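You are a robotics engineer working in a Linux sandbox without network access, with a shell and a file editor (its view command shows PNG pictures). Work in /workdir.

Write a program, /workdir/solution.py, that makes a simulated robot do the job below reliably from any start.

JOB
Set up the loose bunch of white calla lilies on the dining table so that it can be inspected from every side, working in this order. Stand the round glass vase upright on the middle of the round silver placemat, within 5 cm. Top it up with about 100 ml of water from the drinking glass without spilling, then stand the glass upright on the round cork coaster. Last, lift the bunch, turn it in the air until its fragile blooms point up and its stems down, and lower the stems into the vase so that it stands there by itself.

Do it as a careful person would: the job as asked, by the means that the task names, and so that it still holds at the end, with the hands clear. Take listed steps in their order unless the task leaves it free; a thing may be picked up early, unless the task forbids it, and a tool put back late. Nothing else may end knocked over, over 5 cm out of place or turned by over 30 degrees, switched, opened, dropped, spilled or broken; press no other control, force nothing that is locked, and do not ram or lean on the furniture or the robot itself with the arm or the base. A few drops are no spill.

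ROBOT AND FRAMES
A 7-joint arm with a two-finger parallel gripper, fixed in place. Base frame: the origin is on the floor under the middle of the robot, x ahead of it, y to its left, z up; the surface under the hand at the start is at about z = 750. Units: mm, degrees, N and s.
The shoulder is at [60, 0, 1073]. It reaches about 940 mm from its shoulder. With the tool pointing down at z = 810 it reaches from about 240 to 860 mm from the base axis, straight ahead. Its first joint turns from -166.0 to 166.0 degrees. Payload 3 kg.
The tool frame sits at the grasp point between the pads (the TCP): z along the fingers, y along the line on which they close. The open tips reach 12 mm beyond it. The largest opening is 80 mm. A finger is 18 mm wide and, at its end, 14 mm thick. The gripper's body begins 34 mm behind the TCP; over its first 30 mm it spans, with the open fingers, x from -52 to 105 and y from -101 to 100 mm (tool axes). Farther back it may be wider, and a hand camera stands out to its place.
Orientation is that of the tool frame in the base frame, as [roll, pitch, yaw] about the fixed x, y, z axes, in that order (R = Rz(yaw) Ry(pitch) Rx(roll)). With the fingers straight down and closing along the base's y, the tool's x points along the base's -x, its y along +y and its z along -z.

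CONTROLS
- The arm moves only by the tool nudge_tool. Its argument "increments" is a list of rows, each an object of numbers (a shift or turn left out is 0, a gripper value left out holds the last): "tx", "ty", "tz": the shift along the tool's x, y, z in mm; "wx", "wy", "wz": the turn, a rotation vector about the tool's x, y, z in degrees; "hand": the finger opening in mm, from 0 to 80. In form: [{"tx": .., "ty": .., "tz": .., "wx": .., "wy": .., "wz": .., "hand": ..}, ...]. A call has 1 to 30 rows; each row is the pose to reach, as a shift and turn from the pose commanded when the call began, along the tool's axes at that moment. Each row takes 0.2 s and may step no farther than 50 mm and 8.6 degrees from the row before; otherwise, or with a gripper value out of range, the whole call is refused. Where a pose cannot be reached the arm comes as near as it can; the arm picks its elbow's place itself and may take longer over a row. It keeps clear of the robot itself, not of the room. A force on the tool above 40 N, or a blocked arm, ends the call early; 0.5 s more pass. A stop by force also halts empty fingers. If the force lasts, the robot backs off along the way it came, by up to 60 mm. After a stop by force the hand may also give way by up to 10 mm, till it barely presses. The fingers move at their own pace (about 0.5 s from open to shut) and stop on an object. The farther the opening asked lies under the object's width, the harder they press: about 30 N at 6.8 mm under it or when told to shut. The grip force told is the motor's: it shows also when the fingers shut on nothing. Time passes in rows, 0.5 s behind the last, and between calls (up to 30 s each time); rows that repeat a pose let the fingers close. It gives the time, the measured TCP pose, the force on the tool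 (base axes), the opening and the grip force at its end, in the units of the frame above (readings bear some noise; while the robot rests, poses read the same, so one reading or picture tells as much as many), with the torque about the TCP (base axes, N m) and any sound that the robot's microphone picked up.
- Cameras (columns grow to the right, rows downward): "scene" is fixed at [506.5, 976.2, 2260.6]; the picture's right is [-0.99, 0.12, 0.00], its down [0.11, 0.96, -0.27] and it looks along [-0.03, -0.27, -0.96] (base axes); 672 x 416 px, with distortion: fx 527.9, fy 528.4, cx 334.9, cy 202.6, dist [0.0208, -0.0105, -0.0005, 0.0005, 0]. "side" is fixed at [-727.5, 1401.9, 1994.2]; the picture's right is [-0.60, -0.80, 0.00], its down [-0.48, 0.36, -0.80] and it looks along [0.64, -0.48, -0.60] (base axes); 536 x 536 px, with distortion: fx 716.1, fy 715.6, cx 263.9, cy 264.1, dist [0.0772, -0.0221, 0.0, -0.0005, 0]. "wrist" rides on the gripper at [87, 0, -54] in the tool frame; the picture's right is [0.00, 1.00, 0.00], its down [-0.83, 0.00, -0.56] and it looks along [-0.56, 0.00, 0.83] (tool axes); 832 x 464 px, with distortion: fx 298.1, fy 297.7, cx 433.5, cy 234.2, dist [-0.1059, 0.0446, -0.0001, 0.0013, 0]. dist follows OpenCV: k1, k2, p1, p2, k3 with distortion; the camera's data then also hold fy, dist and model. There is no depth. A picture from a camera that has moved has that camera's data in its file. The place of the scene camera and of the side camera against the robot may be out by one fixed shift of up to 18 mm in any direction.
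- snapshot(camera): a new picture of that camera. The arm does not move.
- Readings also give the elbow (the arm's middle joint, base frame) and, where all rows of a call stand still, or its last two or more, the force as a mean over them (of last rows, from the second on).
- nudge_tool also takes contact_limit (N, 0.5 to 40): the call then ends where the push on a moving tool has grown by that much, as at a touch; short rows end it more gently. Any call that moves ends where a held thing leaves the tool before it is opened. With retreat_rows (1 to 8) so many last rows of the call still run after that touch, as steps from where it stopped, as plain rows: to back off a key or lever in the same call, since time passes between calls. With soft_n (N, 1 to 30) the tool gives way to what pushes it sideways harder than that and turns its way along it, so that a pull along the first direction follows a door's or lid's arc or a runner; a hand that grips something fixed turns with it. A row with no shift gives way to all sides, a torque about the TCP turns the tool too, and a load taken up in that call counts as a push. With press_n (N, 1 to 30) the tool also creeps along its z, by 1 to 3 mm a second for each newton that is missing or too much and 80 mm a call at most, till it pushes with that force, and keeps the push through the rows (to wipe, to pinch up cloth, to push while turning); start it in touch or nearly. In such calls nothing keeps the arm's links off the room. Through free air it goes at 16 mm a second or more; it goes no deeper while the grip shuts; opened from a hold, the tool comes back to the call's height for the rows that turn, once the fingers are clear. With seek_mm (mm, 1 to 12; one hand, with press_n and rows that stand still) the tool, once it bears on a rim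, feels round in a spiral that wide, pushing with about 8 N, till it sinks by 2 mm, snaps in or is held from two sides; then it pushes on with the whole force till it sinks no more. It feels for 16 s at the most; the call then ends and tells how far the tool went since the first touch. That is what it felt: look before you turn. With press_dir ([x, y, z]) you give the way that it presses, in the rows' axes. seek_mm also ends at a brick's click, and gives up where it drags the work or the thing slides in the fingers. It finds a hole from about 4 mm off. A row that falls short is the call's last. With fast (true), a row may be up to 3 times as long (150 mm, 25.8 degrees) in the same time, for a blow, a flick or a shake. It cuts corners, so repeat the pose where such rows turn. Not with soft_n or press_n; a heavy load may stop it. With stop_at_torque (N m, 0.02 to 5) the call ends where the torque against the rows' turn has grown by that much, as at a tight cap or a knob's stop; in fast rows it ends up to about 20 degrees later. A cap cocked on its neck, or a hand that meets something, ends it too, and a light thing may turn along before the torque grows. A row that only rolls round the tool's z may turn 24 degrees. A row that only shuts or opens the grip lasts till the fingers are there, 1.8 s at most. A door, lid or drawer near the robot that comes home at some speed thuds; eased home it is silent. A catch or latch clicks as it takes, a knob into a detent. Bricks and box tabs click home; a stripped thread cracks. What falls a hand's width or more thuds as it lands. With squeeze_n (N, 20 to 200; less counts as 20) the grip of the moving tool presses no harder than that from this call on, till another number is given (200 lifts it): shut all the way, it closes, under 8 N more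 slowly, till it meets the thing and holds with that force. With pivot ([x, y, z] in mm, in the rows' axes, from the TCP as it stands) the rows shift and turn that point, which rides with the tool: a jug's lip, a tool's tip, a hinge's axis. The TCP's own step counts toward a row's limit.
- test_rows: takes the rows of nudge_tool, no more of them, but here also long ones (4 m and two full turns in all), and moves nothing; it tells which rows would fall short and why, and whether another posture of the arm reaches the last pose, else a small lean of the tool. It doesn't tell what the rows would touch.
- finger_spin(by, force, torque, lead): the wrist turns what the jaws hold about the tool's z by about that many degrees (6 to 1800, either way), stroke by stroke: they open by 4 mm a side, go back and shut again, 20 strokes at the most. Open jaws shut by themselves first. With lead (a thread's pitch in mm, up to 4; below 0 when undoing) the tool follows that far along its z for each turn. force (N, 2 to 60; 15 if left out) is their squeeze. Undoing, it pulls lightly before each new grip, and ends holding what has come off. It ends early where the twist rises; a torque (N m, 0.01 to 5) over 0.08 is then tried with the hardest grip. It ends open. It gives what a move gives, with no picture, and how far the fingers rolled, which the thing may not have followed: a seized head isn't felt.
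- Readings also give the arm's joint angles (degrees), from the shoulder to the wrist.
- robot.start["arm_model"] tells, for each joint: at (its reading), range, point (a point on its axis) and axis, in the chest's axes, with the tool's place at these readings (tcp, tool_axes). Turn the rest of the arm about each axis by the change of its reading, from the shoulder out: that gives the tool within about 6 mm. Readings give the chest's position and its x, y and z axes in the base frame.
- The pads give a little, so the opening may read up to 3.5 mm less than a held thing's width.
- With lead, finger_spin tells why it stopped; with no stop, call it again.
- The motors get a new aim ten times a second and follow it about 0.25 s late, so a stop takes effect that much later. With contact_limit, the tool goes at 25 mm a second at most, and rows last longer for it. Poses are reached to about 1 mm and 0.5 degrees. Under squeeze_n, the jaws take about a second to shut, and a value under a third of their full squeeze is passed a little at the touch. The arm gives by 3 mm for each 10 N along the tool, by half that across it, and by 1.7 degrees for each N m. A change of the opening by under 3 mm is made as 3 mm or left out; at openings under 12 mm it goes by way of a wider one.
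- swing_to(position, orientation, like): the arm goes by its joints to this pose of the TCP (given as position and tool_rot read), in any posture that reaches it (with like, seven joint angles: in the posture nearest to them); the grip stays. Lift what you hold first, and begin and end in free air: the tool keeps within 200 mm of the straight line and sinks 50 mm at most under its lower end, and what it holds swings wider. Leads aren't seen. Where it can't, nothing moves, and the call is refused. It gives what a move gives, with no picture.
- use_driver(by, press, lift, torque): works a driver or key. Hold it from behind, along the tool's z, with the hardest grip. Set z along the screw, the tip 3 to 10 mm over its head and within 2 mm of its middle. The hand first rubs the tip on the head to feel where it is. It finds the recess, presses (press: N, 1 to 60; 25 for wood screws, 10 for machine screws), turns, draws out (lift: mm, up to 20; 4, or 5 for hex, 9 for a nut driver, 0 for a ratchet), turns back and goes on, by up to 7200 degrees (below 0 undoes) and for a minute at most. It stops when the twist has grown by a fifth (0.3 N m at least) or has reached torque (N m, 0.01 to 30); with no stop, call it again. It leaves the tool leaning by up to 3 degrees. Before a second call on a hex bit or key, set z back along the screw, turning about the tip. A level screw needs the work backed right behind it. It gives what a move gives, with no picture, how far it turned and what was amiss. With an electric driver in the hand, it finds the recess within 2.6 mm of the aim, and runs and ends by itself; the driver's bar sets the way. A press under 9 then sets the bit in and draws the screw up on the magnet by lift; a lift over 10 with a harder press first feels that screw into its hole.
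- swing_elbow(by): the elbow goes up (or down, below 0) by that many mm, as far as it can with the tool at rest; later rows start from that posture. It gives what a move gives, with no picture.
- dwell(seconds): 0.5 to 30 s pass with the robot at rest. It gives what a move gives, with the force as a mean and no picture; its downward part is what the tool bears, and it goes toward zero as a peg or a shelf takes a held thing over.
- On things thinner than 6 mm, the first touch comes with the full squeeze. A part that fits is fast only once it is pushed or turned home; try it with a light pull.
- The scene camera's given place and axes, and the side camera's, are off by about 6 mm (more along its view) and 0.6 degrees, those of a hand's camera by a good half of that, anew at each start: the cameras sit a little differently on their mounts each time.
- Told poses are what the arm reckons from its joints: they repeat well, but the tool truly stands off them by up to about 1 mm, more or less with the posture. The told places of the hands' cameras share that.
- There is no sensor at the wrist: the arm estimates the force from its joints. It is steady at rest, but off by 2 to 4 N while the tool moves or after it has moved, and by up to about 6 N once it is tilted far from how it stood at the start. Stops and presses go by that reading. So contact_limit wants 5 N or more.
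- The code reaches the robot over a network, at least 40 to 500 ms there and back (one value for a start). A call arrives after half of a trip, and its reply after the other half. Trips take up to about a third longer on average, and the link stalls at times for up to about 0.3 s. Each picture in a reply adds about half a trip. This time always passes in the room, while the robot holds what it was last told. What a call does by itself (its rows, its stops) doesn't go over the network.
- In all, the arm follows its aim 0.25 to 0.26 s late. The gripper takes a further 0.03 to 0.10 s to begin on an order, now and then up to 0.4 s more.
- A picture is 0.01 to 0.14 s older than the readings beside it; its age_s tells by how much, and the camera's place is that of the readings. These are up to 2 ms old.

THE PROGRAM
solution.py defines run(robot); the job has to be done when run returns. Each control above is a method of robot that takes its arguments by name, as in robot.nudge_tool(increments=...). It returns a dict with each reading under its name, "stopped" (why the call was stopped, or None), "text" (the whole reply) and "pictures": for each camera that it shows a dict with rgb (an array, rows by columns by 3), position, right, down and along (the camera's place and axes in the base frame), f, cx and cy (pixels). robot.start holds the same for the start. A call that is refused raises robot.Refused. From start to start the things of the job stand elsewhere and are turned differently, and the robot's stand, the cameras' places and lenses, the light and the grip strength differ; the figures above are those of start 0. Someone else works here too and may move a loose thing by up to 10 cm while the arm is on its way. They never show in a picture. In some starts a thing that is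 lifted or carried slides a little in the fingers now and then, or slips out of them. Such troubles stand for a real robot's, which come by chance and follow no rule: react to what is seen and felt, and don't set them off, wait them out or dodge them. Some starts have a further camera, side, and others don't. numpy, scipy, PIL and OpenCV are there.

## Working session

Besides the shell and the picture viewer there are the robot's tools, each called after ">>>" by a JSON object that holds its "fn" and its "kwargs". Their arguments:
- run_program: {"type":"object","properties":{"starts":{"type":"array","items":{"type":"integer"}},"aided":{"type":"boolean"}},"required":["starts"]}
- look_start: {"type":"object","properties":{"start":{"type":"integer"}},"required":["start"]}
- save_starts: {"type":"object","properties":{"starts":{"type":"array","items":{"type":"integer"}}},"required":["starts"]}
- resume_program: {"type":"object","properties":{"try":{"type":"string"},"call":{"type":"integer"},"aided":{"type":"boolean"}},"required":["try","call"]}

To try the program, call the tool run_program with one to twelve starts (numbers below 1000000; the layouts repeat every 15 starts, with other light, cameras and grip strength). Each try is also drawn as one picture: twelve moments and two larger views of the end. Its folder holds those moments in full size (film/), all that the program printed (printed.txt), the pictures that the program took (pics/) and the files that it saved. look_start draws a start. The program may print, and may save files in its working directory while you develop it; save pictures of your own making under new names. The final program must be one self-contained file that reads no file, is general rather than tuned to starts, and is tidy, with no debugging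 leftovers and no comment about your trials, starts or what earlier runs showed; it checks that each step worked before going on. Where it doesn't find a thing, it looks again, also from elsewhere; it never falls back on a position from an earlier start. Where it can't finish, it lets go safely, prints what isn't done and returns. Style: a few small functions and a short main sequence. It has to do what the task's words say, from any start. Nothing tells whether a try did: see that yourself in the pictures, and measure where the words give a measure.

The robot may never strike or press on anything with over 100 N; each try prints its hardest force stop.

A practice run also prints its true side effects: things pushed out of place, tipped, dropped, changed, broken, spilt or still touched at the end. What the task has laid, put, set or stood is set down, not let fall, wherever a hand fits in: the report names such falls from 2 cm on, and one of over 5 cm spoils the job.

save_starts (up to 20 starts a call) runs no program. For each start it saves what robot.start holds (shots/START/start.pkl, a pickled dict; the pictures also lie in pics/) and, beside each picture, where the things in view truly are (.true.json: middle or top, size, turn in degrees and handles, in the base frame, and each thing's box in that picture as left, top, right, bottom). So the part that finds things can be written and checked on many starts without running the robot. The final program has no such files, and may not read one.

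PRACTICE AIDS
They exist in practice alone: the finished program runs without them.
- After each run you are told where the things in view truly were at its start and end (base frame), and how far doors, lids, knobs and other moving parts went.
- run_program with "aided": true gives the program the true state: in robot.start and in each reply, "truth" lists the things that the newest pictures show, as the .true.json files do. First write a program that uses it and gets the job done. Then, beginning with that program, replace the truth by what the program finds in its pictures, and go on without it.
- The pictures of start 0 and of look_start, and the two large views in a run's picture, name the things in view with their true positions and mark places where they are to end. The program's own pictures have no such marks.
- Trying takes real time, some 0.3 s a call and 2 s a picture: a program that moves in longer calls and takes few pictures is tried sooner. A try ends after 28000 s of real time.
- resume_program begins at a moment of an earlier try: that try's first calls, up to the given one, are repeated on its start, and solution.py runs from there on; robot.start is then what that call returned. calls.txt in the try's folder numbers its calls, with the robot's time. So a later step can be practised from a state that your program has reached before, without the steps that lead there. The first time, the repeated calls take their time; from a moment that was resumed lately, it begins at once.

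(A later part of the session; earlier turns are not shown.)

```bash
cd /workdir; ls; ls dev; ls runs; wc -l dev/*.py; cat dev/build.sh; cat dev/kin.py dev/arm.py dev/cam.py dev/cal.py
```

```text
dev
pics
runs
shots
solution.py
start0
D2.npy
D3.npy
arm.py
b1.py
b2.py
b3.py
b4.py
b5.py
b6.py
b7.py
b8.py
b9.py
body.py
build.sh
bunch.npz
bunch.py
bunch2.npz
cal.py
cam.py
cams.pkl
common.py
crop.py
crops.png
e1.py
e10.py
e11.py
e12.py
e13.py
e2.py
e3.py
e4.py
e5.py
e6.py
e7.py
e8.py
e9.py
f1.py
f2.py
f3.py
f4.py
fl.pkl
g1.py
g2.py
g3.py
g4.py
g5.py
g6.py
g7.py
g8.py
gr.pkl
h1.py
kin.py
list.py
m.png
m_scene.png
m_side.png
m_wrist.png
model.pkl
mont.py
ov.png
ov.py
plan.py
t.py
v1.py
w1.py
w2.py
w3.py
xp.py
002_start0
003_start12
003_start14
004_start12
004_start5
005_start8
006_start12
007_start5
008_start12
009_start8
010_start7
011_start7
012_start5
013_start5
014_start1
015_start1
016_start1
017_start5
   74 dev/arm.py
   23 dev/b1.py
   21 dev/b2.py
   37 dev/b3.py
   12 dev/b4.py
    3 dev/b5.py
    3 dev/b6.py
    9 dev/b7.py
   49 dev/b8.py
   12 dev/b9.py
   14 dev/body.py
   27 dev/bunch.py
   32 dev/cal.py
   23 dev/cam.py
   34 dev/common.py
   14 dev/crop.py
   19 dev/e1.py
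    2 dev/e10.py
   11 dev/e11.py
    2 dev/e12.py
   13 dev/e13.py
   57 dev/e2.py
   64 dev/e3.py
   17 dev/e4.py
   18 dev/e5.py
   19 dev/e6.py
   17 dev/e7.py
   13 dev/e8.py
   25 dev/e9.py
   44 dev/f1.py
   53 dev/f2.py
   65 dev/f3.py
    9 dev/f4.py
   42 dev/g1.py
   18 dev/g2.py
   32 dev/g3.py
    9 dev/g4.py
   25 dev/g5.py
   41 dev/g6.py
   32 dev/g7.py
   53 dev/g8.py
   14 dev/h1.py
  105 dev/kin.py
    7 dev/list.py
   13 dev/mont.py
   16 dev/ov.py
   43 dev/plan.py
    8 dev/t.py
    5 dev/v1.py
   12 dev/w1.py
   13 dev/w2.py
   15 dev/w3.py
   56 dev/xp.py
 1394 total
cd /workdir; cat dev/kin.py dev/arm.py dev/cam.py dev/cal.py dev/xp.py dev/bunch.py dev/plan.py "$@" > solution.py
import numpy as np
import cv2
from scipy.spatial.transform import Rotation as Rot

UP = np.array([0., 0., 1.])

def unit(v):
    v = np.asarray(v, float)
    return v / np.linalg.norm(v)

def turn(axis, deg):
    return cv2.Rodrigues(np.asarray(axis, float) * np.radians(deg))[0]

def rotvec(R):
    return Rot.from_matrix(R).as_rotvec()

def heading(deg):
    return np.array([np.cos(np.radians(deg)), np.sin(np.radians(deg)), 0.])

def tool_axes(az, dip, roll=0.):
    """z points along az, dip degrees under the horizon; roll 0 has the camera on top."""
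    u = heading(az); d = np.radians(dip)
    z = u*np.cos(d) - UP*np.sin(d)
    x = u*np.sin(d) + UP*np.cos(d)
    return np.column_stack([x, np.cross(z, x), z]) @ turn(UP, roll)

class Kin:
    def __init__(self, start):
        m = start['arm_model']
        C = np.array(start['chest axes']).T; o = np.array(start['chest position'])
        self.at = np.array(m['at']); self.lo, self.hi = np.array(m['range']).T
        self.pt = np.array(m['point']) @ C.T + o
        self.ax = np.array([unit(C @ a) for a in m['axis']])
        self.p0 = C @ m['tcp'] + o
        self.R0 = Rot.from_matrix(C @ np.array(m['tool_axes']).T).as_matrix()
    def chain(self, q):
        R, t = np.eye(3), np.zeros(3); pts=[]; axs=[]; fr=[]
        for i in range(7):
            pts.append(R @ self.pt[i] + t); axs.append(R @ self.ax[i])
            Ri = turn(self.ax[i], q[i]-self.at[i])
            t = t + R @ (self.pt[i] - Ri @ self.pt[i]); R = R @ Ri
            fr.append((R,t))
        return R @ self.p0 + t, R @ self.R0, np.array(pts), np.array(axs), fr
    def fk(self, q):
        return self.chain(q)[:2]
    def ik(self, p, R, q0, iters=100, bias=None):
        q = np.array(q0, float)
        for k in range(iters):
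            pc, Rc, pts, axs, _ = self.chain(q)
            e = np.r_[(p-pc)/300., rotvec(R @ Rc.T)]
            if np.abs(e).max() < 3e-4 and (bias is None or k>iters//2): return q
            J = np.vstack([np.cross(axs, pc-pts).T/300., axs.T])
            Jp = J.T @ np.linalg.inv(J@J.T + 1e-3*np.eye(6))
            dq = Jp @ e
            if bias is not None and k<=iters//2:
                dq += (np.eye(7)-Jp@J) @ (0.3*np.radians(bias-q))
            dq = np.degrees(dq); m=np.abs(dq).max()
            if m>15: dq*=15/m
            q = np.clip(q+dq, self.lo+2, self.hi-2)
        return None

def pose_of(r):
    return np.array(r['position'],float), Rot.from_euler('xyz', r['tool_rot'], degrees=True).as_matrix()

def rows_to(p0,R0,poses,hand=None):
    rows=[]
    for p,R in poses:
        t=R0.T@(p-p0); w=np.degrees(rotvec(R0.T@R))
        row=dict(zip(('tx','ty','tz','wx','wy','wz'),map(float,np.r_[t,w])))
        if hand is not None: row['hand']=float(hand)
        rows.append(row)
    return rows

def line(p0,R0,p1,R1,step=30.,ang=6.):
    w=rotvec(R1@R0.T)
    n=int(max(1,np.ceil(np.linalg.norm(p1-p0)/step),np.ceil(np.degrees(np.linalg.norm(w))/ang)))
    return [(p0+(p1-p0)*k/n, Rot.from_rotvec(w*k/n).as_matrix()@R0) for k in range(1,n+1)]

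class Bot:
    def __init__(self, robot):
        self.robot=robot; self.last=robot.start; self.kin=Kin(robot.start)
    @property
    def pose(self): return pose_of(self.last)
    @property
    def q(self): return np.array(self.last['joint angles'])
    def follow(self, poses, hand=None, **kw):
        for i in range(0,len(poses),30):
            p0,R0=self.pose
            self.last=self.robot.nudge_tool(increments=rows_to(p0,R0,poses[i:i+30],hand),**kw)
            if self.last['stopped']:
                print('STOPPED',self.last['stopped']); return False
        return True
    def move(self,p,R=None,step=30.,ang=6.,**kw):
        p0,R0=self.pose
        return self.follow(line(p0,R0,np.array(p,float),R0 if R is None else R,step,ang),**kw)
    def swing(self,p,R,like=None):
        kw={} if like is None else {'like':[float(x) for x in like]}
        self.last=self.robot.swing_to(position=[float(x) for x in p],orientation=[float(x) for x in Rot.from_matrix(R).as_euler('xyz',degrees=True)],**kw)
    def grip(self,w,n=1,**kw):
        self.last=self.robot.nudge_tool(increments=[{'hand':float(w)}]*n,**kw)
    def snap(self,cam='wrist'):
        return self.robot.snapshot(camera=cam)['pictures'][cam]
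    def say(self,tag=''):
        r=self.last
        print(tag,'t',r['time'],'p',r['position'],'rot',r['tool_rot'],'q',r['joint angles'],'F',r['force'],'M',r['moment'],'gap',r['finger_gap'],r['grip_force'])
SHOULDER = np.array([60., 0., 1073.])
UPPER, FORE, WRIST = np.array([82.5, 0, 316.]), np.array([-82.5, 0, 384.]), np.array([-88., 0, 207.])
Q_LO = np.array([-164., -99, -164, 6, -164, -33, -209]); Q_HI = np.array([164., 99, 164, 174, 164, 179, 119])

def spin(k, deg):
    a = np.radians(deg); c, s = np.cos(a), np.sin(a)
    R = np.zeros(np.shape(a) + (3, 3)); i, j = (k + 1) % 3, (k + 2) % 3
    R[..., k, k], R[..., i, i], R[..., j, j], R[..., j, i], R[..., i, j] = 1, c, c, s, -s
    return R

def links(q):
    q = np.asarray(q, float); Rs = [spin(2, q[..., 0])]
    for i in range(1, 7): Rs.append(Rs[-1] @ spin(1 if i % 2 else 2, q[..., i]))
    elbow = SHOULDER + Rs[2] @ UPPER; wrist = elbow + Rs[3] @ FORE
    return Rs, elbow, wrist, wrist + Rs[5] @ WRIST

def postures(p, R, step=3., margin=2.):
    q7 = np.arange(Q_LO[6], Q_HI[6], step)
    R6 = R @ spin(2, -q7); v = p - R6 @ WRIST - SHOULDER
    a, b = np.linalg.norm(UPPER), np.linalg.norm(FORE)
    with np.errstate(invalid='ignore'):
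        q4 = np.degrees(np.arccos(((v * v).sum(1) - a * a - b * b) / (2 * a * b)) + np.arctan2(UPPER[0], UPPER[2]) - np.arctan2(FORE[0], FORE[2]))
        v4 = spin(1, -q4) @ UPPER + FORE; v6 = np.einsum('nji,nj->ni', R6, v)
        s5 = np.degrees(np.arcsin(-v6[:, 1] / v4[:, 0]))
    out = []
    for q5 in (s5, 180 - s5):
        q6 = np.degrees(np.arctan2(v4[:, 0] * np.cos(np.radians(q5)), v4[:, 2]) - np.arctan2(v6[:, 0], v6[:, 2]))
        R3 = R6 @ spin(1, -q6) @ spin(2, -q5) @ spin(1, -q4)
        for s in (1, -1):
            q1 = np.degrees(np.arctan2(s * R3[:, 1, 2], s * R3[:, 0, 2])); q2 = s * np.degrees(np.arccos(np.clip(R3[:, 2, 2], -1, 1)))
            q3 = np.degrees(np.arctan2(s * R3[:, 2, 1], -s * R3[:, 2, 0]))
            out.append(np.c_[q1, q2, q3, q4, q5, q6, q7])
    q = (np.vstack(out) - Q_LO) % 360 + Q_LO
    return q[((q > Q_LO + margin) & (q < Q_HI - margin)).all(1)]

ARM_R = np.array([62.] * 4 + [58] * 3 + [60] * 3 + [42] * 4 + [52] * 3 + [48] * 4 + [45])
def arm_balls(q):
    Rs, elbow, wrist, tcp = links(q)
    def at(o, R, pts): return o[..., None, :] + np.einsum('...ij,kj->...ki', R, np.array(pts, float))
    return np.concatenate([
        at(elbow, Rs[2], [[-82.5, 0, -z] for z in (0, 70, 140, 210)] + [[0, y, 0] for y in (-60, 0, 60)]),
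        at(wrist, Rs[4], [[0, 0, -340], [0, 0, -280], [0, 0, -220], [0, 50, -180], [0, 70, -140], [0, 85, -100], [0, 90, -60], [0, 0, 0], [0, 40, 0], [0, 82, 0]]),
        at(wrist, Rs[5], [[-88, 0, z] for z in (-45, -10, 25, 60)] + [[-45, 0, 0]])], -2)

def boxpts(x,y,z,s=6.):
    ax=[np.linspace(a,b,max(2,int(np.ceil((b-a)/s))+1)) for a,b in (x,y,z)]
    P=np.stack(np.meshgrid(*ax,indexing='ij'),-1); m=np.ones(P.shape[:3],bool); m[1:-1,1:-1,1:-1]=False
    return P[m]
def hand_cloud(s=8.):
    B=boxpts((-1*17,17),(-101,101),(-100,-34),s); B[:,0]*=1+(-34-B[:,2])/66*10/17
    cam=boxpts((-13,13),(-13,13),(-13,13),s)@turn([0,1,0],-34).T+[94,0,-69]
    stalk=np.vstack([boxpts((-5,5),(-5,5),(-5,5),10)+np.array([25,0,-96])*(1-t)+np.array([84,0,-74])*t for t in np.linspace(0,1,7)])
    a=np.radians(np.arange(0,360,15)); cyl=np.vstack([np.c_[46*np.cos(a),46*np.sin(a),a*0+z] for z in (-110,-125,-140,-160)])
    return np.vstack([B,boxpts((-52,-22),(-17,17),(-82,-46),s),cam,stalk,cyl,boxpts((-32,32),(-95,-45),(-145,-112),14),boxpts((-8,8),(45,105),(-128,-105),14)])
def finger_cloud(w,s=4.):
    F=np.vstack([boxpts((-9,9),(0,14),(-7,12),s),boxpts((-10,10),(9,22),(-20,-7),s*1.5),boxpts((-10,10),(13,26),(-34,-20),s*1.5)])+[0,w/2,0]
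    return np.vstack([F,F*[1,-1,1]])

def track(q, path):
    """Joint angles along a path of poses (batched), and how far each pose is missed."""
    q = np.array(q, float); Q, E = [], []
    for p, R in path:
        for k in range(4):
            Rs, elbow, wrist, tcp = links(q)
            D = R @ np.swapaxes(Rs[6], -1, -2)
            e = np.concatenate([(p - tcp) / 300, 0.5 * np.stack([D[..., 2, 1] - D[..., 1, 2], D[..., 0, 2] - D[..., 2, 0], D[..., 1, 0] - D[..., 0, 1]], -1)], -1)
            if k == 3: break
            ax = np.stack([Rs[i][..., 1 if i % 2 else 2] for i in range(7)], -2)
            arm = tcp[..., None, :] - np.stack([SHOULDER + 0 * tcp] * 3 + [elbow, wrist, wrist, tcp], -2)
            Jt = np.concatenate([np.cross(ax, arm) / 300, ax], -1)
            dq = np.degrees(Jt @ np.linalg.solve(np.swapaxes(Jt, -1, -2) @ Jt + 3e-4 * np.eye(6), e[..., None]))[..., 0]
            q = np.clip(q + dq / np.maximum(1, np.abs(dq).max(-1, keepdims=True) / 12), Q_LO, Q_HI)
        Q.append(q); E.append(np.linalg.norm(e, axis=-1) * 300)
    return np.stack(Q, -2), np.stack(E, -1)
class Cam:
    def __init__(self, pic):
        self.rgb = pic.get('rgb')
        self.pos = np.array(pic['position'], float)
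        self.R = np.array([pic['right'], pic['down'], pic['along']], float)
        self.K = np.array([[pic['f'],0,pic['cx']],[0,pic.get('fy',pic['f']),pic['cy']],[0,0,1.]])
        self.dist = np.array(pic.get('dist',np.zeros(5)),float)
    def project(self, P):
        c = (np.asarray(P,float) - self.pos) @ self.R.T
        z = np.maximum(c[...,2],1e-3)
        x, y = np.clip(c[...,0]/z,-3,3), np.clip(c[...,1]/z,-3,3)
        k1,k2,p1,p2,k3 = self.dist
        r2 = x*x+y*y; g = 1+r2*(k1+r2*(k2+r2*k3))
        u = self.K[0,0]*(x*g+2*p1*x*y+p2*(r2+2*x*x))+self.K[0,2]
        v = self.K[1,1]*(y*g+p1*(r2+2*y*y)+2*p2*x*y)+self.K[1,2]
        bad = (c[...,2]<5)|(r2>4)
        return np.stack([np.where(bad,-1e4,u),np.where(bad,-1e4,v)],-1)
    def rays(self, uv):
        n = cv2.undistortPointsIter(np.asarray(uv,float).reshape(-1,1,2), self.K, self.dist,None,None,(3,40,1e-8)).reshape(-1,2)
        return np.c_[n,np.ones(len(n))] @ self.R
    def on_plane(self, uv, z):
        d = self.rays(uv)
        return self.pos + d*((z-self.pos[2])/d[:,2])[:,None]
def sample(img, uv):
    uv = np.asarray(uv, np.float32); flat = uv.reshape(-1, 2)
    n = len(flat); pad = -n % 1024
    m = np.vstack([flat, np.zeros((pad, 2), np.float32)]).reshape(-1, 1024, 2)
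    out = cv2.remap(img, m, None, cv2.INTER_LINEAR, borderValue=0)
    return out.reshape((-1,) + img.shape[2:])[:n].reshape(uv.shape[:-1] + img.shape[2:])

def grid(centre, reach, step):
    axes = [c + np.arange(-round(r / s), round(r / s) + 1) * s for c, r, s in np.broadcast(centre, reach, step)]
    return np.stack(np.meshgrid(*axes, indexing='ij'), -1).reshape(-1, len(axes))

def best_fit(score, centre, reach, step, rounds=3):
    step = np.asarray(step, float)
    for _ in range(rounds):
        X = grid(centre, reach, step); s = score(X)
        centre, reach, step = X[s.argmax()], step, step / 3
    return centre, s.max()

EYE = np.array([86.4, 0., -53.1]); EYE_AXES = np.array([[0, 1, 0], [-0.8265, 0, -0.563], [-0.563, 0, 0.8265]])
PAD = [8.8, 49.0, -5.6]
def mount_error(pic, gap=80.):
    x, y, z = PAD; y += gap / 2 - 40
    t = np.linspace(0.08, 0.92, 12)[:, None]
    edge = np.vstack([[x, y, z] + t * [0, 0, 15], [x, y - 0.8, z] + t * [-17, 0, 0]])
    edge = np.vstack([edge, edge * [1, -1, 1]]); out = np.sign(edge[:, 1:2]) * [0, 1, 0]
    cam = Cam(dict(pic, position=EYE, right=EYE_AXES[0], down=EYE_AXES[1], along=EYE_AXES[2]))
    gray = np.sqrt(cv2.GaussianBlur(pic['rgb'].astype(np.float32).mean(2), (0, 0), 1.0))
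    def score(X, w):
        P = edge - (X @ EYE_AXES)[:, None]
        return np.minimum(sample(gray, cam.project(P + w * out)) - sample(gray, cam.project(P - w * out)), 6).mean(1)
    rough, _ = best_fit(lambda X: score(X, 1.5), [0, 0, 0], [12, 14, 22], [1, 1, 2], 1)
    return best_fit(lambda X: score(X, 0.6), rough, [1.5, 2.4, 4], [0.3, 0.3, 0.5], 2)
```

```bash
cd /workdir; cat dev/xp.py dev/bunch.py dev/plan.py dev/e13.py dev/common.py
```

```text
def T(b,name):
    for t in b.last['truth']:
        if t['name']==name and 'centre' in t: return t
def tell(b,tag,names=('calla lily bunch',)):
    s=''
    for n in names:
        t=T(b,n); s+=' | %s yaw %s tilt %s z %s'%(t['centre'],t['yaw'],t['tilt'],t['foot_top_z']) if t else ' | -'
    r=b.last; print(tag,np.round(r['position']).tolist(),'gap',r['finger_gap'],r['grip_force'],'F',r['force'],s)
def cone_d(P,c):
    r=np.hypot(P[...,0]-c[0],P[...,1]-c[1]); h=P[...,2]-750
    return np.hypot(np.maximum(r-215,0),np.maximum(np.maximum(h-310,135-h),0))
def cyl_d(P,c,R,top):
    return np.hypot(np.maximum(np.hypot(P[...,0]-c[0],P[...,1]-c[1])-R,0),np.maximum(P[...,2]-top,0))
def path_of(way,step=40,ang=7):
    out=[way[0]]
    for a,c in zip(way,way[1:]): out+=line(*a,*c,step,ang)
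    return out
def enter(b,way,obst,step=40):
    """way: from the goal outward. Swing to its last pose in a fitting posture and come down to way[1]."""
    Q0=postures(*way[0],step=2)
    Q,E=track(Q0,path_of(way))
    B=arm_balls(Q); d=np.minimum(B[...,2]-750,obst(B))-ARM_R
    lim=np.minimum(Q-Q_LO,Q_HI-Q).min((1,2))
    sc=np.minimum(d.min((1,2)),50)+np.minimum(lim,25)-0.1*np.abs(Q[:,-1]-b.q).max(1)-1000*(E.max(1)>3)
    for k in np.argsort(-sc)[:12]:
        try: b.swing(*way[-1],Q[k,-1])
        except b.robot.Refused as e: print('refused',Q[k,-1].round()); continue
        print('posture',Q[k,0].round(),'clear',d[k].min().round(),'lim',lim[k].round(),'E',E[k].max().round(1),'dq',np.abs(b.q-Q[k,-1]).max().round(1))
        for w in way[-2:0:-1]: b.move(*w,step=step)
        return True
import warnings; warnings.simplefilter('ignore')
def cam_pose(eye,target,roll,off=8):
    v=unit(target-eye); az=np.degrees(np.arctan2(v[1],v[0])); dip=np.degrees(np.arcsin(-v[2]))
    R=tool_axes(az,dip,roll)@turn([0,1,0],34+off)
    return eye-R@[87,0,-54],R
def bearing(v): return np.degrees(np.arctan2(v[1],v[0]))
def do_vase(b,depth=8,verbose=True):
    V=('glass vase',)
    v=np.array(T(b,'glass vase')['centre']); m=np.array(T(b,'round placemat')['centre'])
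    a=bearing(v-SHOULDER); R=tool_axes(a,90,180); side=R[:,1]*np.sign(R[:,1]@(m-v))
    p=np.r_[v[:2],859-depth]+side*54
    b.move(np.r_[b.pose[0][:2],1100]); b.move(p+UP*200,R,hand=40); b.move(p+UP*40,R); b.move(p,R,step=10)
    b.grip(0,3); verbose and tell(b,'grip',V)
    b.move(p+UP*20,R,step=3); verbose and tell(b,'lift',V)
    b.move(p+UP*40,R,step=10); verbose and tell(b,'lift',V)
    p2=p+np.r_[(m-v)[:2],2]
    b.move(p2+UP*40,R,step=12); verbose and tell(b,'carry',V)
    b.move(p2+UP*8,R,step=8); b.move(p2-UP*5,R,step=2,contact_limit=6); verbose and tell(b,'down',V)
    b.grip(40,3); tell(b,'open',V); b.move(p2+UP*200,R)
def vase_in(b):
    v=np.array(T(b,'glass vase')['centre']); m=np.array(T(b,'round placemat')['centre'])
    R=tool_axes(bearing(v-SHOULDER),90,180); p=np.r_[v[:2],855]; q=np.r_[m[:2],857]
    b.move(np.r_[b.pose[0][:2],1100]); b.move(p+UP*200,R,hand=45); b.move(p,R,step=20); b.grip(80,3)
    b.move(p+UP*14,R,step=5); b.move(q+UP*12,R,step=20); b.move(q-UP*1,R,step=4); b.grip(45,3); b.move(q+UP*250,R); tell(b,'vase',('glass vase',))
def bunch_frame(b):
    t=T(b,'calla lily bunch'); Y=turn(UP,t['yaw']); return np.r_[t['centre'][:2],750]+Y@[13,-1,0],Y
# The bunch in its own frame (origin under the tied stems). Per flower: three points of the stem, six of the bloom's rim.
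FLOWERS = np.array([
    [13, -6, 62, 35, -15, 106, 70, -32, 127, 179, -42, 211, 127, -87, 221, 134, -123, 184, 159, -118, 141, 196, -75, 153, 165, -42, 172],
    [13, 2, 62, 42, 2, 110, 95, 5, 159, 134, 45, 258, 91, 10, 251, 136, -27, 252, 125, -20, 219, 198, 0, 269, 182, 37, 278],
    [10, 10, 62, 29, 26, 106, 56, 54, 144, 41, 100, 243, 6, 101, 205, 40, 126, 210, 97, 104, 189, 110, 100, 223, 99, 122, 252],
    [-3, 14, 62, -14, 39, 112, -24, 66, 152, -54, 121, 264, -33, 149, 284, -19, 141, 231, -55, 119, 185, -118, 133, 222, -100, 137, 266],
    [-15, 8, 62, -34, 20, 105, -53, 29, 134, -105, 43, 260, -103, 55, 265, -144, 85, 245, -138, 67, 170, -222, 23, 189, -161, 1, 211],
    [-13, -3, 62, -33, 0, 108, -47, -3, 149, -42, -40, 251, -8, -5, 270, -41, 11, 227, -75, 8, 240, -101, 1, 249, -98, -44, 241],
    [-4, -12, 62, -19, -17, 100, -26, -28, 118, 7, -85, 228, -84, -64, 181, -121, -82, 155, -107, -119, 129, -67, -150, 143, -20, -145, 166],
    [8, -10, 62, 25, -16, 108, 46, -27, 160, 93, 14, 228, 70, -15, 250, 63, -49, 277, 80, -82, 238, 148, -74, 226, 166, -57, 218],
    [3, -4, 62, 7, -8, 110, 22, -20, 165, -15, -9, 262, 1, -35, 230, 38, -43, 220, 57, -14, 227, 57, -8, 249, 34, 24, 247],
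    [3, 6, 62, 16, 15, 110, 25, 29, 168, 1, -23, 234, 90, 38, 308, 61, 91, 305, 60, 73, 257, -7, 71, 265, -25, 57, 275],
], float).reshape(10, 9, 3)

def between(a, b, n):
    return a + np.linspace(0, 1, n).reshape((n,) + (1,) * np.ndim(a)) * (b - a)

def stem_points(n):
    low, mid, top = FLOWERS[:, 0], FLOWERS[:, 1], FLOWERS[:, 2]
    foot = low * [-1.6, -1.6, 0.1]
    return np.concatenate([between(foot, low * [0.7, 0.7, 0.8], n), between(low, mid, n), between(mid, top, n)]).reshape(-1, 3)

def bloom_points(along, across, n):
    base, rim = FLOWERS[:, 2:3], FLOWERS[:, 3:]
    middle = rim.mean(1, keepdims=True)
    rim = between(rim, np.roll(rim, 1, 1), n + 1)[:-1]
    return np.array([base + t * (middle - base) + s * (0.1 + 0.9 * t ** 1.25) * (rim - middle) for t in along for s in across]).reshape(-1, 3)
from scipy import ndimage
import warnings; warnings.simplefilter('ignore')
TABLE=750.
class Field:
    """Distance to a cloud of points, looked up in a grid."""
    def __init__(self, points, cell):
        self.cell, self.low = cell, points.min(0) - 80
        index = np.rint((points - self.low) / cell).astype(int)
        free = np.ones(index.max(0) + int(80 / cell), bool); free[tuple(index.T)] = False
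        self.grid = ndimage.distance_transform_edt(free).astype(np.float32) * cell
    def __call__(self, P):
        index = np.rint((P - self.low) / self.cell).astype(int)
        near = np.clip(index, 0, np.array(self.grid.shape) - 1)
        return self.grid[near[..., 0], near[..., 1], near[..., 2]] + self.cell * np.abs(index - near).max(-1)
BLOOMS=Field(bloom_points(np.linspace(0,1,45),np.linspace(0,1,12),25),3.); STEMS=Field(stem_points(25),3.)
def bunch_d(P,c,Y):
    P=(P-c)@Y; return np.minimum(BLOOMS(P)-1,STEMS(P)-7)
def ball_d(P,c,r): return np.linalg.norm(P-c,axis=-1)-r
HAND=hand_cloud(12)
def hand_clear(path,obst,w=80):
    H=np.vstack([HAND,finger_cloud(w,8)]); P=np.array([H@R.T+p for p,R in path]); return np.minimum(obst(P),P[...,2]-TABLE).min(1)
def arm_score(Q0,path,obst):
    Q,E=track(Q0,path); B=arm_balls(Q); d=(np.minimum(B[...,2]-TABLE,obst(B))-ARM_R).min((1,2)); lim=np.minimum(Q-Q_LO,Q_HI-Q).min((1,2))
    return np.minimum(d,np.minimum(lim*4,60))-1000*(E.max(1)>2),Q
def mv(b,*a,**k):
    if not b.move(*a,**k): raise RuntimeError('stopped')
def go_in(b,way,obst,extra=None,w=80):
    """way: from the goal outward."""
    Q0=postures(*way[0],step=2); path=path_of(way,25,5)
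    s,Q=arm_score(Q0,path,obst)
    if extra is not None: s=np.minimum(s,extra(Q0))
    print('hand',hand_clear(path,obst,w).round().tolist())
    for k in np.argsort(-(np.minimum(s,40)-0.03*np.abs(Q[:,-1]-b.q).max(1)))[:12]:
        if s[k]<3: break
        try: b.swing(*way[-1],Q[k,-1])
        except b.robot.Refused as e: print('refused',Q[k,-1].round()); continue
        s2,Q2=arm_score(b.q[None],path[::-1],obst)
        print('posture',Q[k,0].round(),'score',s[k].round(),s2.round(),'dq',np.abs(b.q-Q[k,-1]).max().round(1))
        if s2[0]<2: continue
        for w in way[-2:0:-1]: mv(b,*w,step=25)
        return
    raise RuntimeError('no way %s'%s.max())
def grip_pose(x,c,Y): return c+Y@np.array(x[3:6],float),Y@tool_axes(x[0]+180,x[1],x[2])
X=[11,-19,29,56,52,135]; W=26
def run(robot):
    b=Bot(robot); b.last['truth']=robot.snapshot(camera='scene')['truth']
    c,Y=bunch_frame(b); m=np.array(T(b,'glass vase')['centre'])
    obst=lambda P:np.minimum(bunch_d(P,c,Y),ball_d(P,m,76))
    p,R=grip_pose(X,c,Y); u=Y@heading(X[0])
    way=[(p,R),(p+u*40,R),(p+u*150,R),(p+u*200+UP*40,R),(p+u*200+UP*250,R)]
    b.grip(W,2); go_in(b,way,obst,w=W)
    b.snap(); tell(b,'pre'); mv(b,p+u*15,R,step=8); tell(b,'15'); mv(b,p,R,step=4); tell(b,'at'); b.snap()
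    b.grip(0,3); tell(b,'grip'); b.snap()
    mv(b,p+UP*6,R,step=3); tell(b,'lift')
    mv(b,p+UP*15,R,step=3); tell(b,'lift'); b.snap()
    mv(b,p+UP*40,R,step=10); tell(b,'lift'); b.last=robot.dwell(seconds=15); tell(b,'dwell'); b.snap(); b.snap('side')
import json,pickle,glob,os
exec(open('/workdir/dev/kin.py').read()); exec(open('/workdir/dev/cam.py').read()); exec(open('/workdir/dev/body.py').read())
def start(i): return pickle.load(open(f'/workdir/shots/{i}/start.pkl','rb'))
def truth(i):
    T={}
    for c in ('scene','side','wrist'):
        f=f'/workdir/shots/{i}/pics/000_{c}.true.json'
        if os.path.exists(f):
            for t in json.load(open(f))['things']:
                if 'centre' in t: T[t['name']]=t
    return T
def load(f):
    d=json.load(open(f[:-4]+'.json')); d['rgb']=cv2.imread(f)[...,::-1].copy(); return d
def rect(cam,c,w=130,z0=740,z1=980,s=2.0,grid=20,gamma=0.7):
    u=unit(np.r_[c[:2]-cam.pos[:2],0]); r=np.cross(u,UP)
    xs=np.arange(-w,w,1/s); zs=np.arange(z1,z0,-1/s)
    P=np.r_[c[:2],0]+xs[None,:,None]*r+zs[:,None,None]*UP
    uv=cam.project(P).astype(np.float32)
    im=cv2.remap(cam.rgb[...,::-1],uv[...,0],uv[...,1],cv2.INTER_CUBIC)
    im=(255*(im/255.)**gamma).astype(np.uint8); g=im.copy()
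    if grid:
      for x in range(-int(w//grid)*grid,int(w),grid):
        cv2.line(g,(int((x+w)*s),0),(int((x+w)*s),g.shape[0]),(0,0,255) if x==0 else (255,255,0),1)
      for z in range(750,int(z1),grid):
        cv2.line(g,(0,int((z1-z)*s)),(g.shape[1],int((z1-z)*s)),(255,255,0),1); cv2.putText(im,str(z-750),(0,int((z1-z)*s)),0,0.4,(0,255,255));cv2.putText(g,str(z-750),(0,int((z1-z)*s)),0,0.4,(0,255,255))
    return cv2.addWeighted(im,0.7,g,0.3,0)
def tile(ims,cols):
    h=max(i.shape[0] for i in ims); w=max(i.shape[1] for i in ims)
    M=np.zeros((((len(ims)+cols-1)//cols)*h,cols*w,3),np.uint8)
    for k,i in enumerate(ims):
        r,c=divmod(k,cols); M[r*h:r*h+i.shape[0],c*w:c*w+i.shape[1]]=i if i.ndim==3 else i[...,None]
    return M
exec(open('/workdir/dev/arm.py').read())
exec(open('/workdir/dev/cal.py').read())
```

View /workdir/start0/pics/000_side.png

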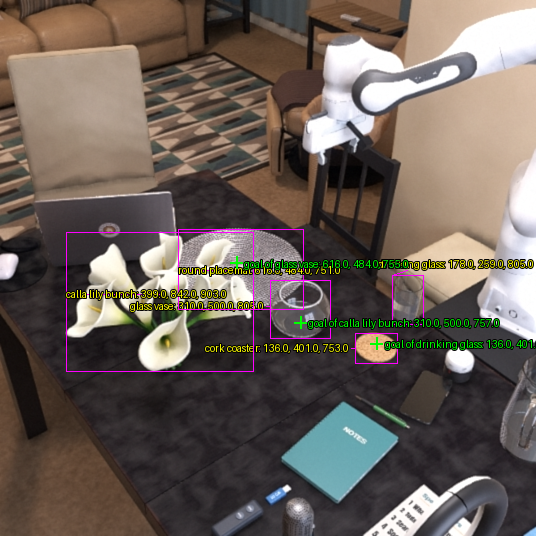

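View /workdir/start0/pics/000_scene.png

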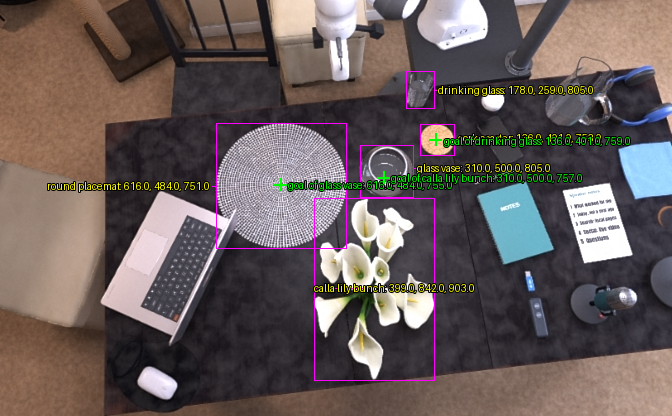

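```bash
cd /workdir; cat dev/g5.py dev/g6.py dev/g8.py; ls runs/017_start5 runs/017_start5/pics; cat shots/0/pics/000_scene.true.json | head -c 5000
```

```text
exec(open('dev/common.py').read())
from scipy import ndimage as ndi
d=np.load('dev/bunch2.npz'); miss,gr,gx,gy,gz=[d[k] for k in ('miss','gr','gx','gy','gz')]
if not os.path.exists('dev/D2.npy'):
    occ=(miss<3.5)|((miss<6.5)&(gz>135)&(gr<0.4)); lab,n=ndi.label(occ); sz=np.bincount(lab.ravel()); sz[0]=0; occ=sz[lab]>150
    occ=ndi.binary_opening(occ,iterations=1)|((miss<2)&occ)
    O=np.pad(occ,30); D=np.where(O,1-ndi.distance_transform_edt(O)*2,ndi.distance_transform_edt(~O)*2-1).astype('f2'); np.save('dev/D2.npy',D)
D=np.load('dev/D3.npy' if os.path.exists('dev/D3.npy') else 'dev/D2.npy').astype('f'); org=np.array([gx[0],gy[0],0])-60
def dist(P):
    I=np.rint((P-org)/2).astype(int); J=np.clip(I,0,np.array(D.shape)-1); return D[J[...,0],J[...,1],J[...,2]]+2*np.linalg.norm(I-J,axis=-1)
def vase_d(P,drop=0):
    h=P[...,2]+7+drop; r=np.hypot(P[...,0],P[...,1])
    s=np.abs(np.hypot(r,h-55)-74)-1.5; top=(h-55)>np.hypot(r,h-55)*(52/74)
    return np.where(top,np.hypot(r-50.5,h-106.5)-3,s)
def trace(p,z1,R=9):
    out=[]; p=np.array(p,float); v=np.zeros(2); s=4 if z1>p[2] else -4
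    for z in range(int(p[2]),z1,s):
        w=np.clip(1-miss[:,:,z//2].astype('f')/3,0,1); c=p[:2]+v
        for it in range(5):
            m=w*(np.hypot(gx[:,None]-c[0],gy[None]-c[1])<R); c=np.array([(m*gx[:,None]).sum(),(m*gy[None]).sum()])/(m.sum()+1e-9)
        v=0.5*v+0.5*(c-p[:2]); p=np.r_[c,z]; out.append(np.r_[p,np.sqrt(m.sum()*4/np.pi)])
    return np.array(out)
if __name__=='__main__':
    for n,p,z1 in (('C',(33,29,112),164),('D',(-12,42,112),170),('B',(66,3,132),164),('E',(-50,22,120),144),('F',(-40,-2,128),160),('G',(-22,-22,108),124),('A',(56,-25,116),132)):
        print(n,' '.join(str(r.round().astype(int).tolist()) for r in trace(p,z1,10)))
__name__='x'
exec(open('dev/g5.py').read())
STEM={'C':[(34,30,112),(40,36,120),(45.5,41.5,128),(51.5,47.5,136),(55.5,54,144),(58.5,60,152)],
'D':[(-13,39,112),(-15,45,120),(-17,49.5,128),(-19.5,54,136),(-22,60,144),(-25,67,152),(-27,74,160)],
'B':[(55,2,120),(63,2,128),(71,2,136),(79,3,144),(87,4,152),(95,4,160)],
'E':[(-39,21,112),(-44,23,120),(-51,26,128),(-59,31,136)],'F':[(-37,-1,120),(-40,-1,128),(-43,-1,136),(-47,-3,144),(-50,-4,152)],
'G':[(-18,-16,100),(-21,-20,108),(-25,-26,116),(-28,-31,120)],'A':[(43,-18,110),(49,-21,115),(55,-24,119),(62,-27,123),(70,-32,127)]}
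def at(n,h):
    S=np.array(STEM[n],float); f=lambda z:np.array([np.interp(z,S[:,2],S[:,k]) for k in range(3)]); return f(h),unit(f(h+5)-f(h-5))
H=hand_cloud(8); F=finger_cloud(28,4)
def grip(n,h,az,dip,side,s=3,mis=0):
    c,t=at(n,h); z=tool_axes(az+180,dip)[:,2]; y=unit(np.cross(z,t))*side; R=np.column_stack([np.cross(y,z),y,z])@turn(UP,mis)
    return c-z*s,R
def clear(p,R,az):
    P=H@R.T+p; Q=F@R.T+p
    a=min(dist(P).min(),P[:,2].min()); f=dist(Q).min(); v=min(vase_d(P).min(),vase_d(Q).min())
    if min(a,f,v)<1: return a,f,v,-9
    u=heading(az); w=min(min(dist(P+u*k).min(),dist(Q+u*k).min()+2) for k in (6,12,20,30,45,60,80,100,130))
    return a,f,v,w
def place(i):
    t=truth(i)['calla lily bunch']; return np.r_[t['centre'][:2],750]+turn(UP,t['yaw'])@[13,-1,0],t['yaw']
def arm_c(p,R,c,yaw):
    Y=turn(UP,yaw); Q=postures(c+Y@p,Y@R,step=3)
    if not len(Q): return -50,None
    B=(arm_balls(Q)-c)@Y
    d=(np.minimum(dist(B),B[...,2])-ARM_R).min(1)
    return d.max(),Q[d.argmax()]
if len(__import__('sys').argv)>1:
  PL={i:place(i) for i in (1,0,2,5,12)}
  for n,a0 in (('C',45),('B',0),('D',110),('E',155),('G',-125),('A',-25),('F',180)):
    S=np.array(STEM[n]); res=[]
    for h in range(int(S[0,2])+4,int(S[-1,2])-1,4):
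        for az in range(a0-70,a0+71,7):
            for dip in range(-24,31,4):
                for side in (1,-1):
                    p,R=grip(n,h,az,dip,side); c=clear(p,R,az)
                    if min(c)>=2: res.append((min(c[0],c[1]+3,c[2],c[3]+2),h,az,dip,side,c,p,R))
    print(n,len(res))
    for i,pl in PL.items():
        L=[(min(r[0],arm_c(r[6],r[7],*pl)[0]),r) for r in res]; L=sorted([l for l in L if l[0]>0],key=lambda l:-l[0])
        for s,r in L[:3]: print('  start',i,len(L),'score %.0f'%s,r[1:5],np.round(r[5]),'arm %.0f'%arm_c(r[6],r[7],*pl)[0],'x',r[7][:,0].round(2))
import sys; A2=sys.argv; sys.argv=['x']
exec(open('dev/g7.py').read())
exec(open('dev/bunch.py').read()); SP=stem_points(20)
Ds=ndi.gaussian_filter(D,1.2)
def sd(P): return ndi.map_coordinates(Ds,((P-org)/2).reshape(-1,3).T,order=1,mode='nearest').reshape(P.shape[:-1])
PG=grid([0,0,4],[9,40,12],[3,1.5,3]); Hc=hand_cloud(22)
def pose(x): return np.array(x[3:6]),tool_axes(x[0]+180,x[1],x[2])
def quality(p,R):
    m=dist(PG@R.T+p)<0.5
    if m.sum()<4: return None
    G=PG[m]; y0,y1=G[:,1].min(),G[:,1].max()
    c=np.array([G[G[:,1]<y0+1.6].mean(0),G[G[:,1]>y1-1.6].mean(0)]); W=c@R.T+p
    n=np.stack([sd(W+e*2)-sd(W-e*2) for e in np.eye(3)],-1); n/=np.linalg.norm(n,axis=1,keepdims=True)+1e-9
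    l=unit(W[1]-W[0]+1e-6); ang=np.degrees(np.arccos(np.clip([-n[0]@l,n[1]@l],-1,1))).max()
    return y0,y1,ang,W,c
FC={w:finger_cloud(w,5) for w in range(20,81,4)}
def score(x,pl,full=False):
    p,R=pose(x); P=H@R.T+p; hc=min(dist(P).min(),P[:,2].min()+1)
    if hc<-6: return hc-100
    q=quality(p,R)
    if q is None: return -100
    w=int(np.clip(4*np.ceil((2*max(-q[0],q[1])+10)/4),20,80)); Q=FC[w]@R.T+p; fc=min(dist(Q).min(),Q[:,2].min())
    green=float(np.linalg.norm(q[3][:,None]-SP,axis=-1).min(1).max()<9 or q[3][:,2].max()<112)
    s=min(hc,fc+4,(36-q[2])/2,(11-q[4][:,2].max())*1.5,12-abs(q[0]+q[1])*1.5,10 if green>0.5 else -20)
    if s<-8: return s-60
    u=heading(x[0]); PQ=np.vstack([P,Q]); ap=min(dist(P+u*k).min() for k in (10,20,35,50,70,90,115,140)); s=min(s,ap)
    ac,post=arm_c(p,R,*pl)
    if post is None:
        c,yaw=pl; Y=turn(UP,yaw); v=c+Y@p-SHOULDER-Y@R[:,2]*207; a=v@Y@R[:,2]; ac=-20-0.3*max(0,np.hypot(a,np.linalg.norm(v-a*(Y@R[:,2]))-88)-715)
    if full: return 'ap %.0f '%ap+'c %s '%q[4][:,[0,2]].round().astype(int).tolist()+'hand %.0f fin %.0f w %.0f ang %.0f arm %.0f %s'%(hc,fc,q[1]-q[0],q[2],ac,None if post is None else post.round())
    return min(s,ac)+0.02*(s+min(ac,15))
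if len(A2)>1:
  rng=np.random.default_rng(int(A2[2]))
  N=400000; X=rng.uniform([-100,-25,-180,-20,-45,15],[60,50,180,85,60,160],(N,6)); X=X[dist(X[:,3:])<6]
  keep=[]
  for x in X:
      p,R=pose(x); P=Hc@R.T+p
      if P[:,2].min()>-4 and dist(P).min()>-3: keep.append(x)
  X=np.array(keep); print(len(X),flush=True)
  for i in map(int,A2[1].split(',')):
    pl=place(i); sc=np.array([score(x,pl) for x in X]); out=[]
    for k in np.argsort(-sc)[:45]:
        x,s=X[k],sc[k]
        for it in range(700):
            y=x+rng.normal(size=6)*[4,3,4,3,3,3]*(1 if it<300 else .4)*(rng.random(6)<0.6); sy=score(y,pl)
            if sy>=s: x,s=y,sy
            if it==300 and s<-15: break
        out.append((s,x))
    print('start',i)
    seen=[]
    for s,x in sorted(out,key=lambda a:-a[0])[:24]:
      if any((np.abs(x-y)<[15,30,30,12,12,14]).all() for y in seen) or s<-1: continue
      seen.append(x); print('  %.1f'%s,x.round().astype(int).tolist(),score(x,pl,True),flush=True)
runs/017_start5:
calls.txt
film
film.png
pics
printed.txt
solution.py

runs/017_start5/pics:
000_scene.json
000_scene.png
000_side.json
000_side.png
000_wrist.json
000_wrist.png
001_scene.json
001_scene.png
009_wrist.json
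009_wrist.png
012_wrist.json
012_wrist.png
015_wrist.json
015_wrist.png
018_wrist.json
018_wrist.png
023_wrist.json
023_wrist.png
024_side.json
024_side.png
{"time_s": 0.0, "things": [{"name": "glass vase", "centre": [310.0, 500.0, 805.0], "size": [151.0, 151.0, 109.0], "yaw": -90.0, "tilt": 0, "foot_top_z": [750.0, 859.0], "box": [360, 145, 413, 197]}, {"name": "round placemat", "centre": [616.0, 484.0, 751.0], "size": [386.0, 386.0, 2.0], "yaw": -90.0, "tilt": 0, "foot_top_z": [750.0, 752.0], "box": [216, 123, 346, 248]}, {"name": "drinking glass", "centre": [178.0, 259.0, 805.0], "size": [72.0, 70.0, 110.0], "yaw": -179.0, "tilt": 0, "foot_top_z": [750.0, 860.0], "box": [406, 71, 434, 108]}, {"name": "cork coaster", "centre": [136.0, 401.0, 753.0], "size": [100.0, 100.0, 6.0], "yaw": -156.0, "tilt": 0, "foot_top_z": [750.0, 756.0], "box": [420, 124, 454, 155]}, {"name": "calla lily bunch", "centre": [399.0, 842.0, 903.0], "size": [415.0, 293.0, 311.0], "yaw": -90.0, "tilt": 0, "foot_top_z": [747.0, 1058.0], "box": [314, 198, 434, 380]}, {"name": "glass vase", "top": [310.0, 500.0, 757.0], "size": [72.0, 72.0], "yaw": -90.0}]}
```

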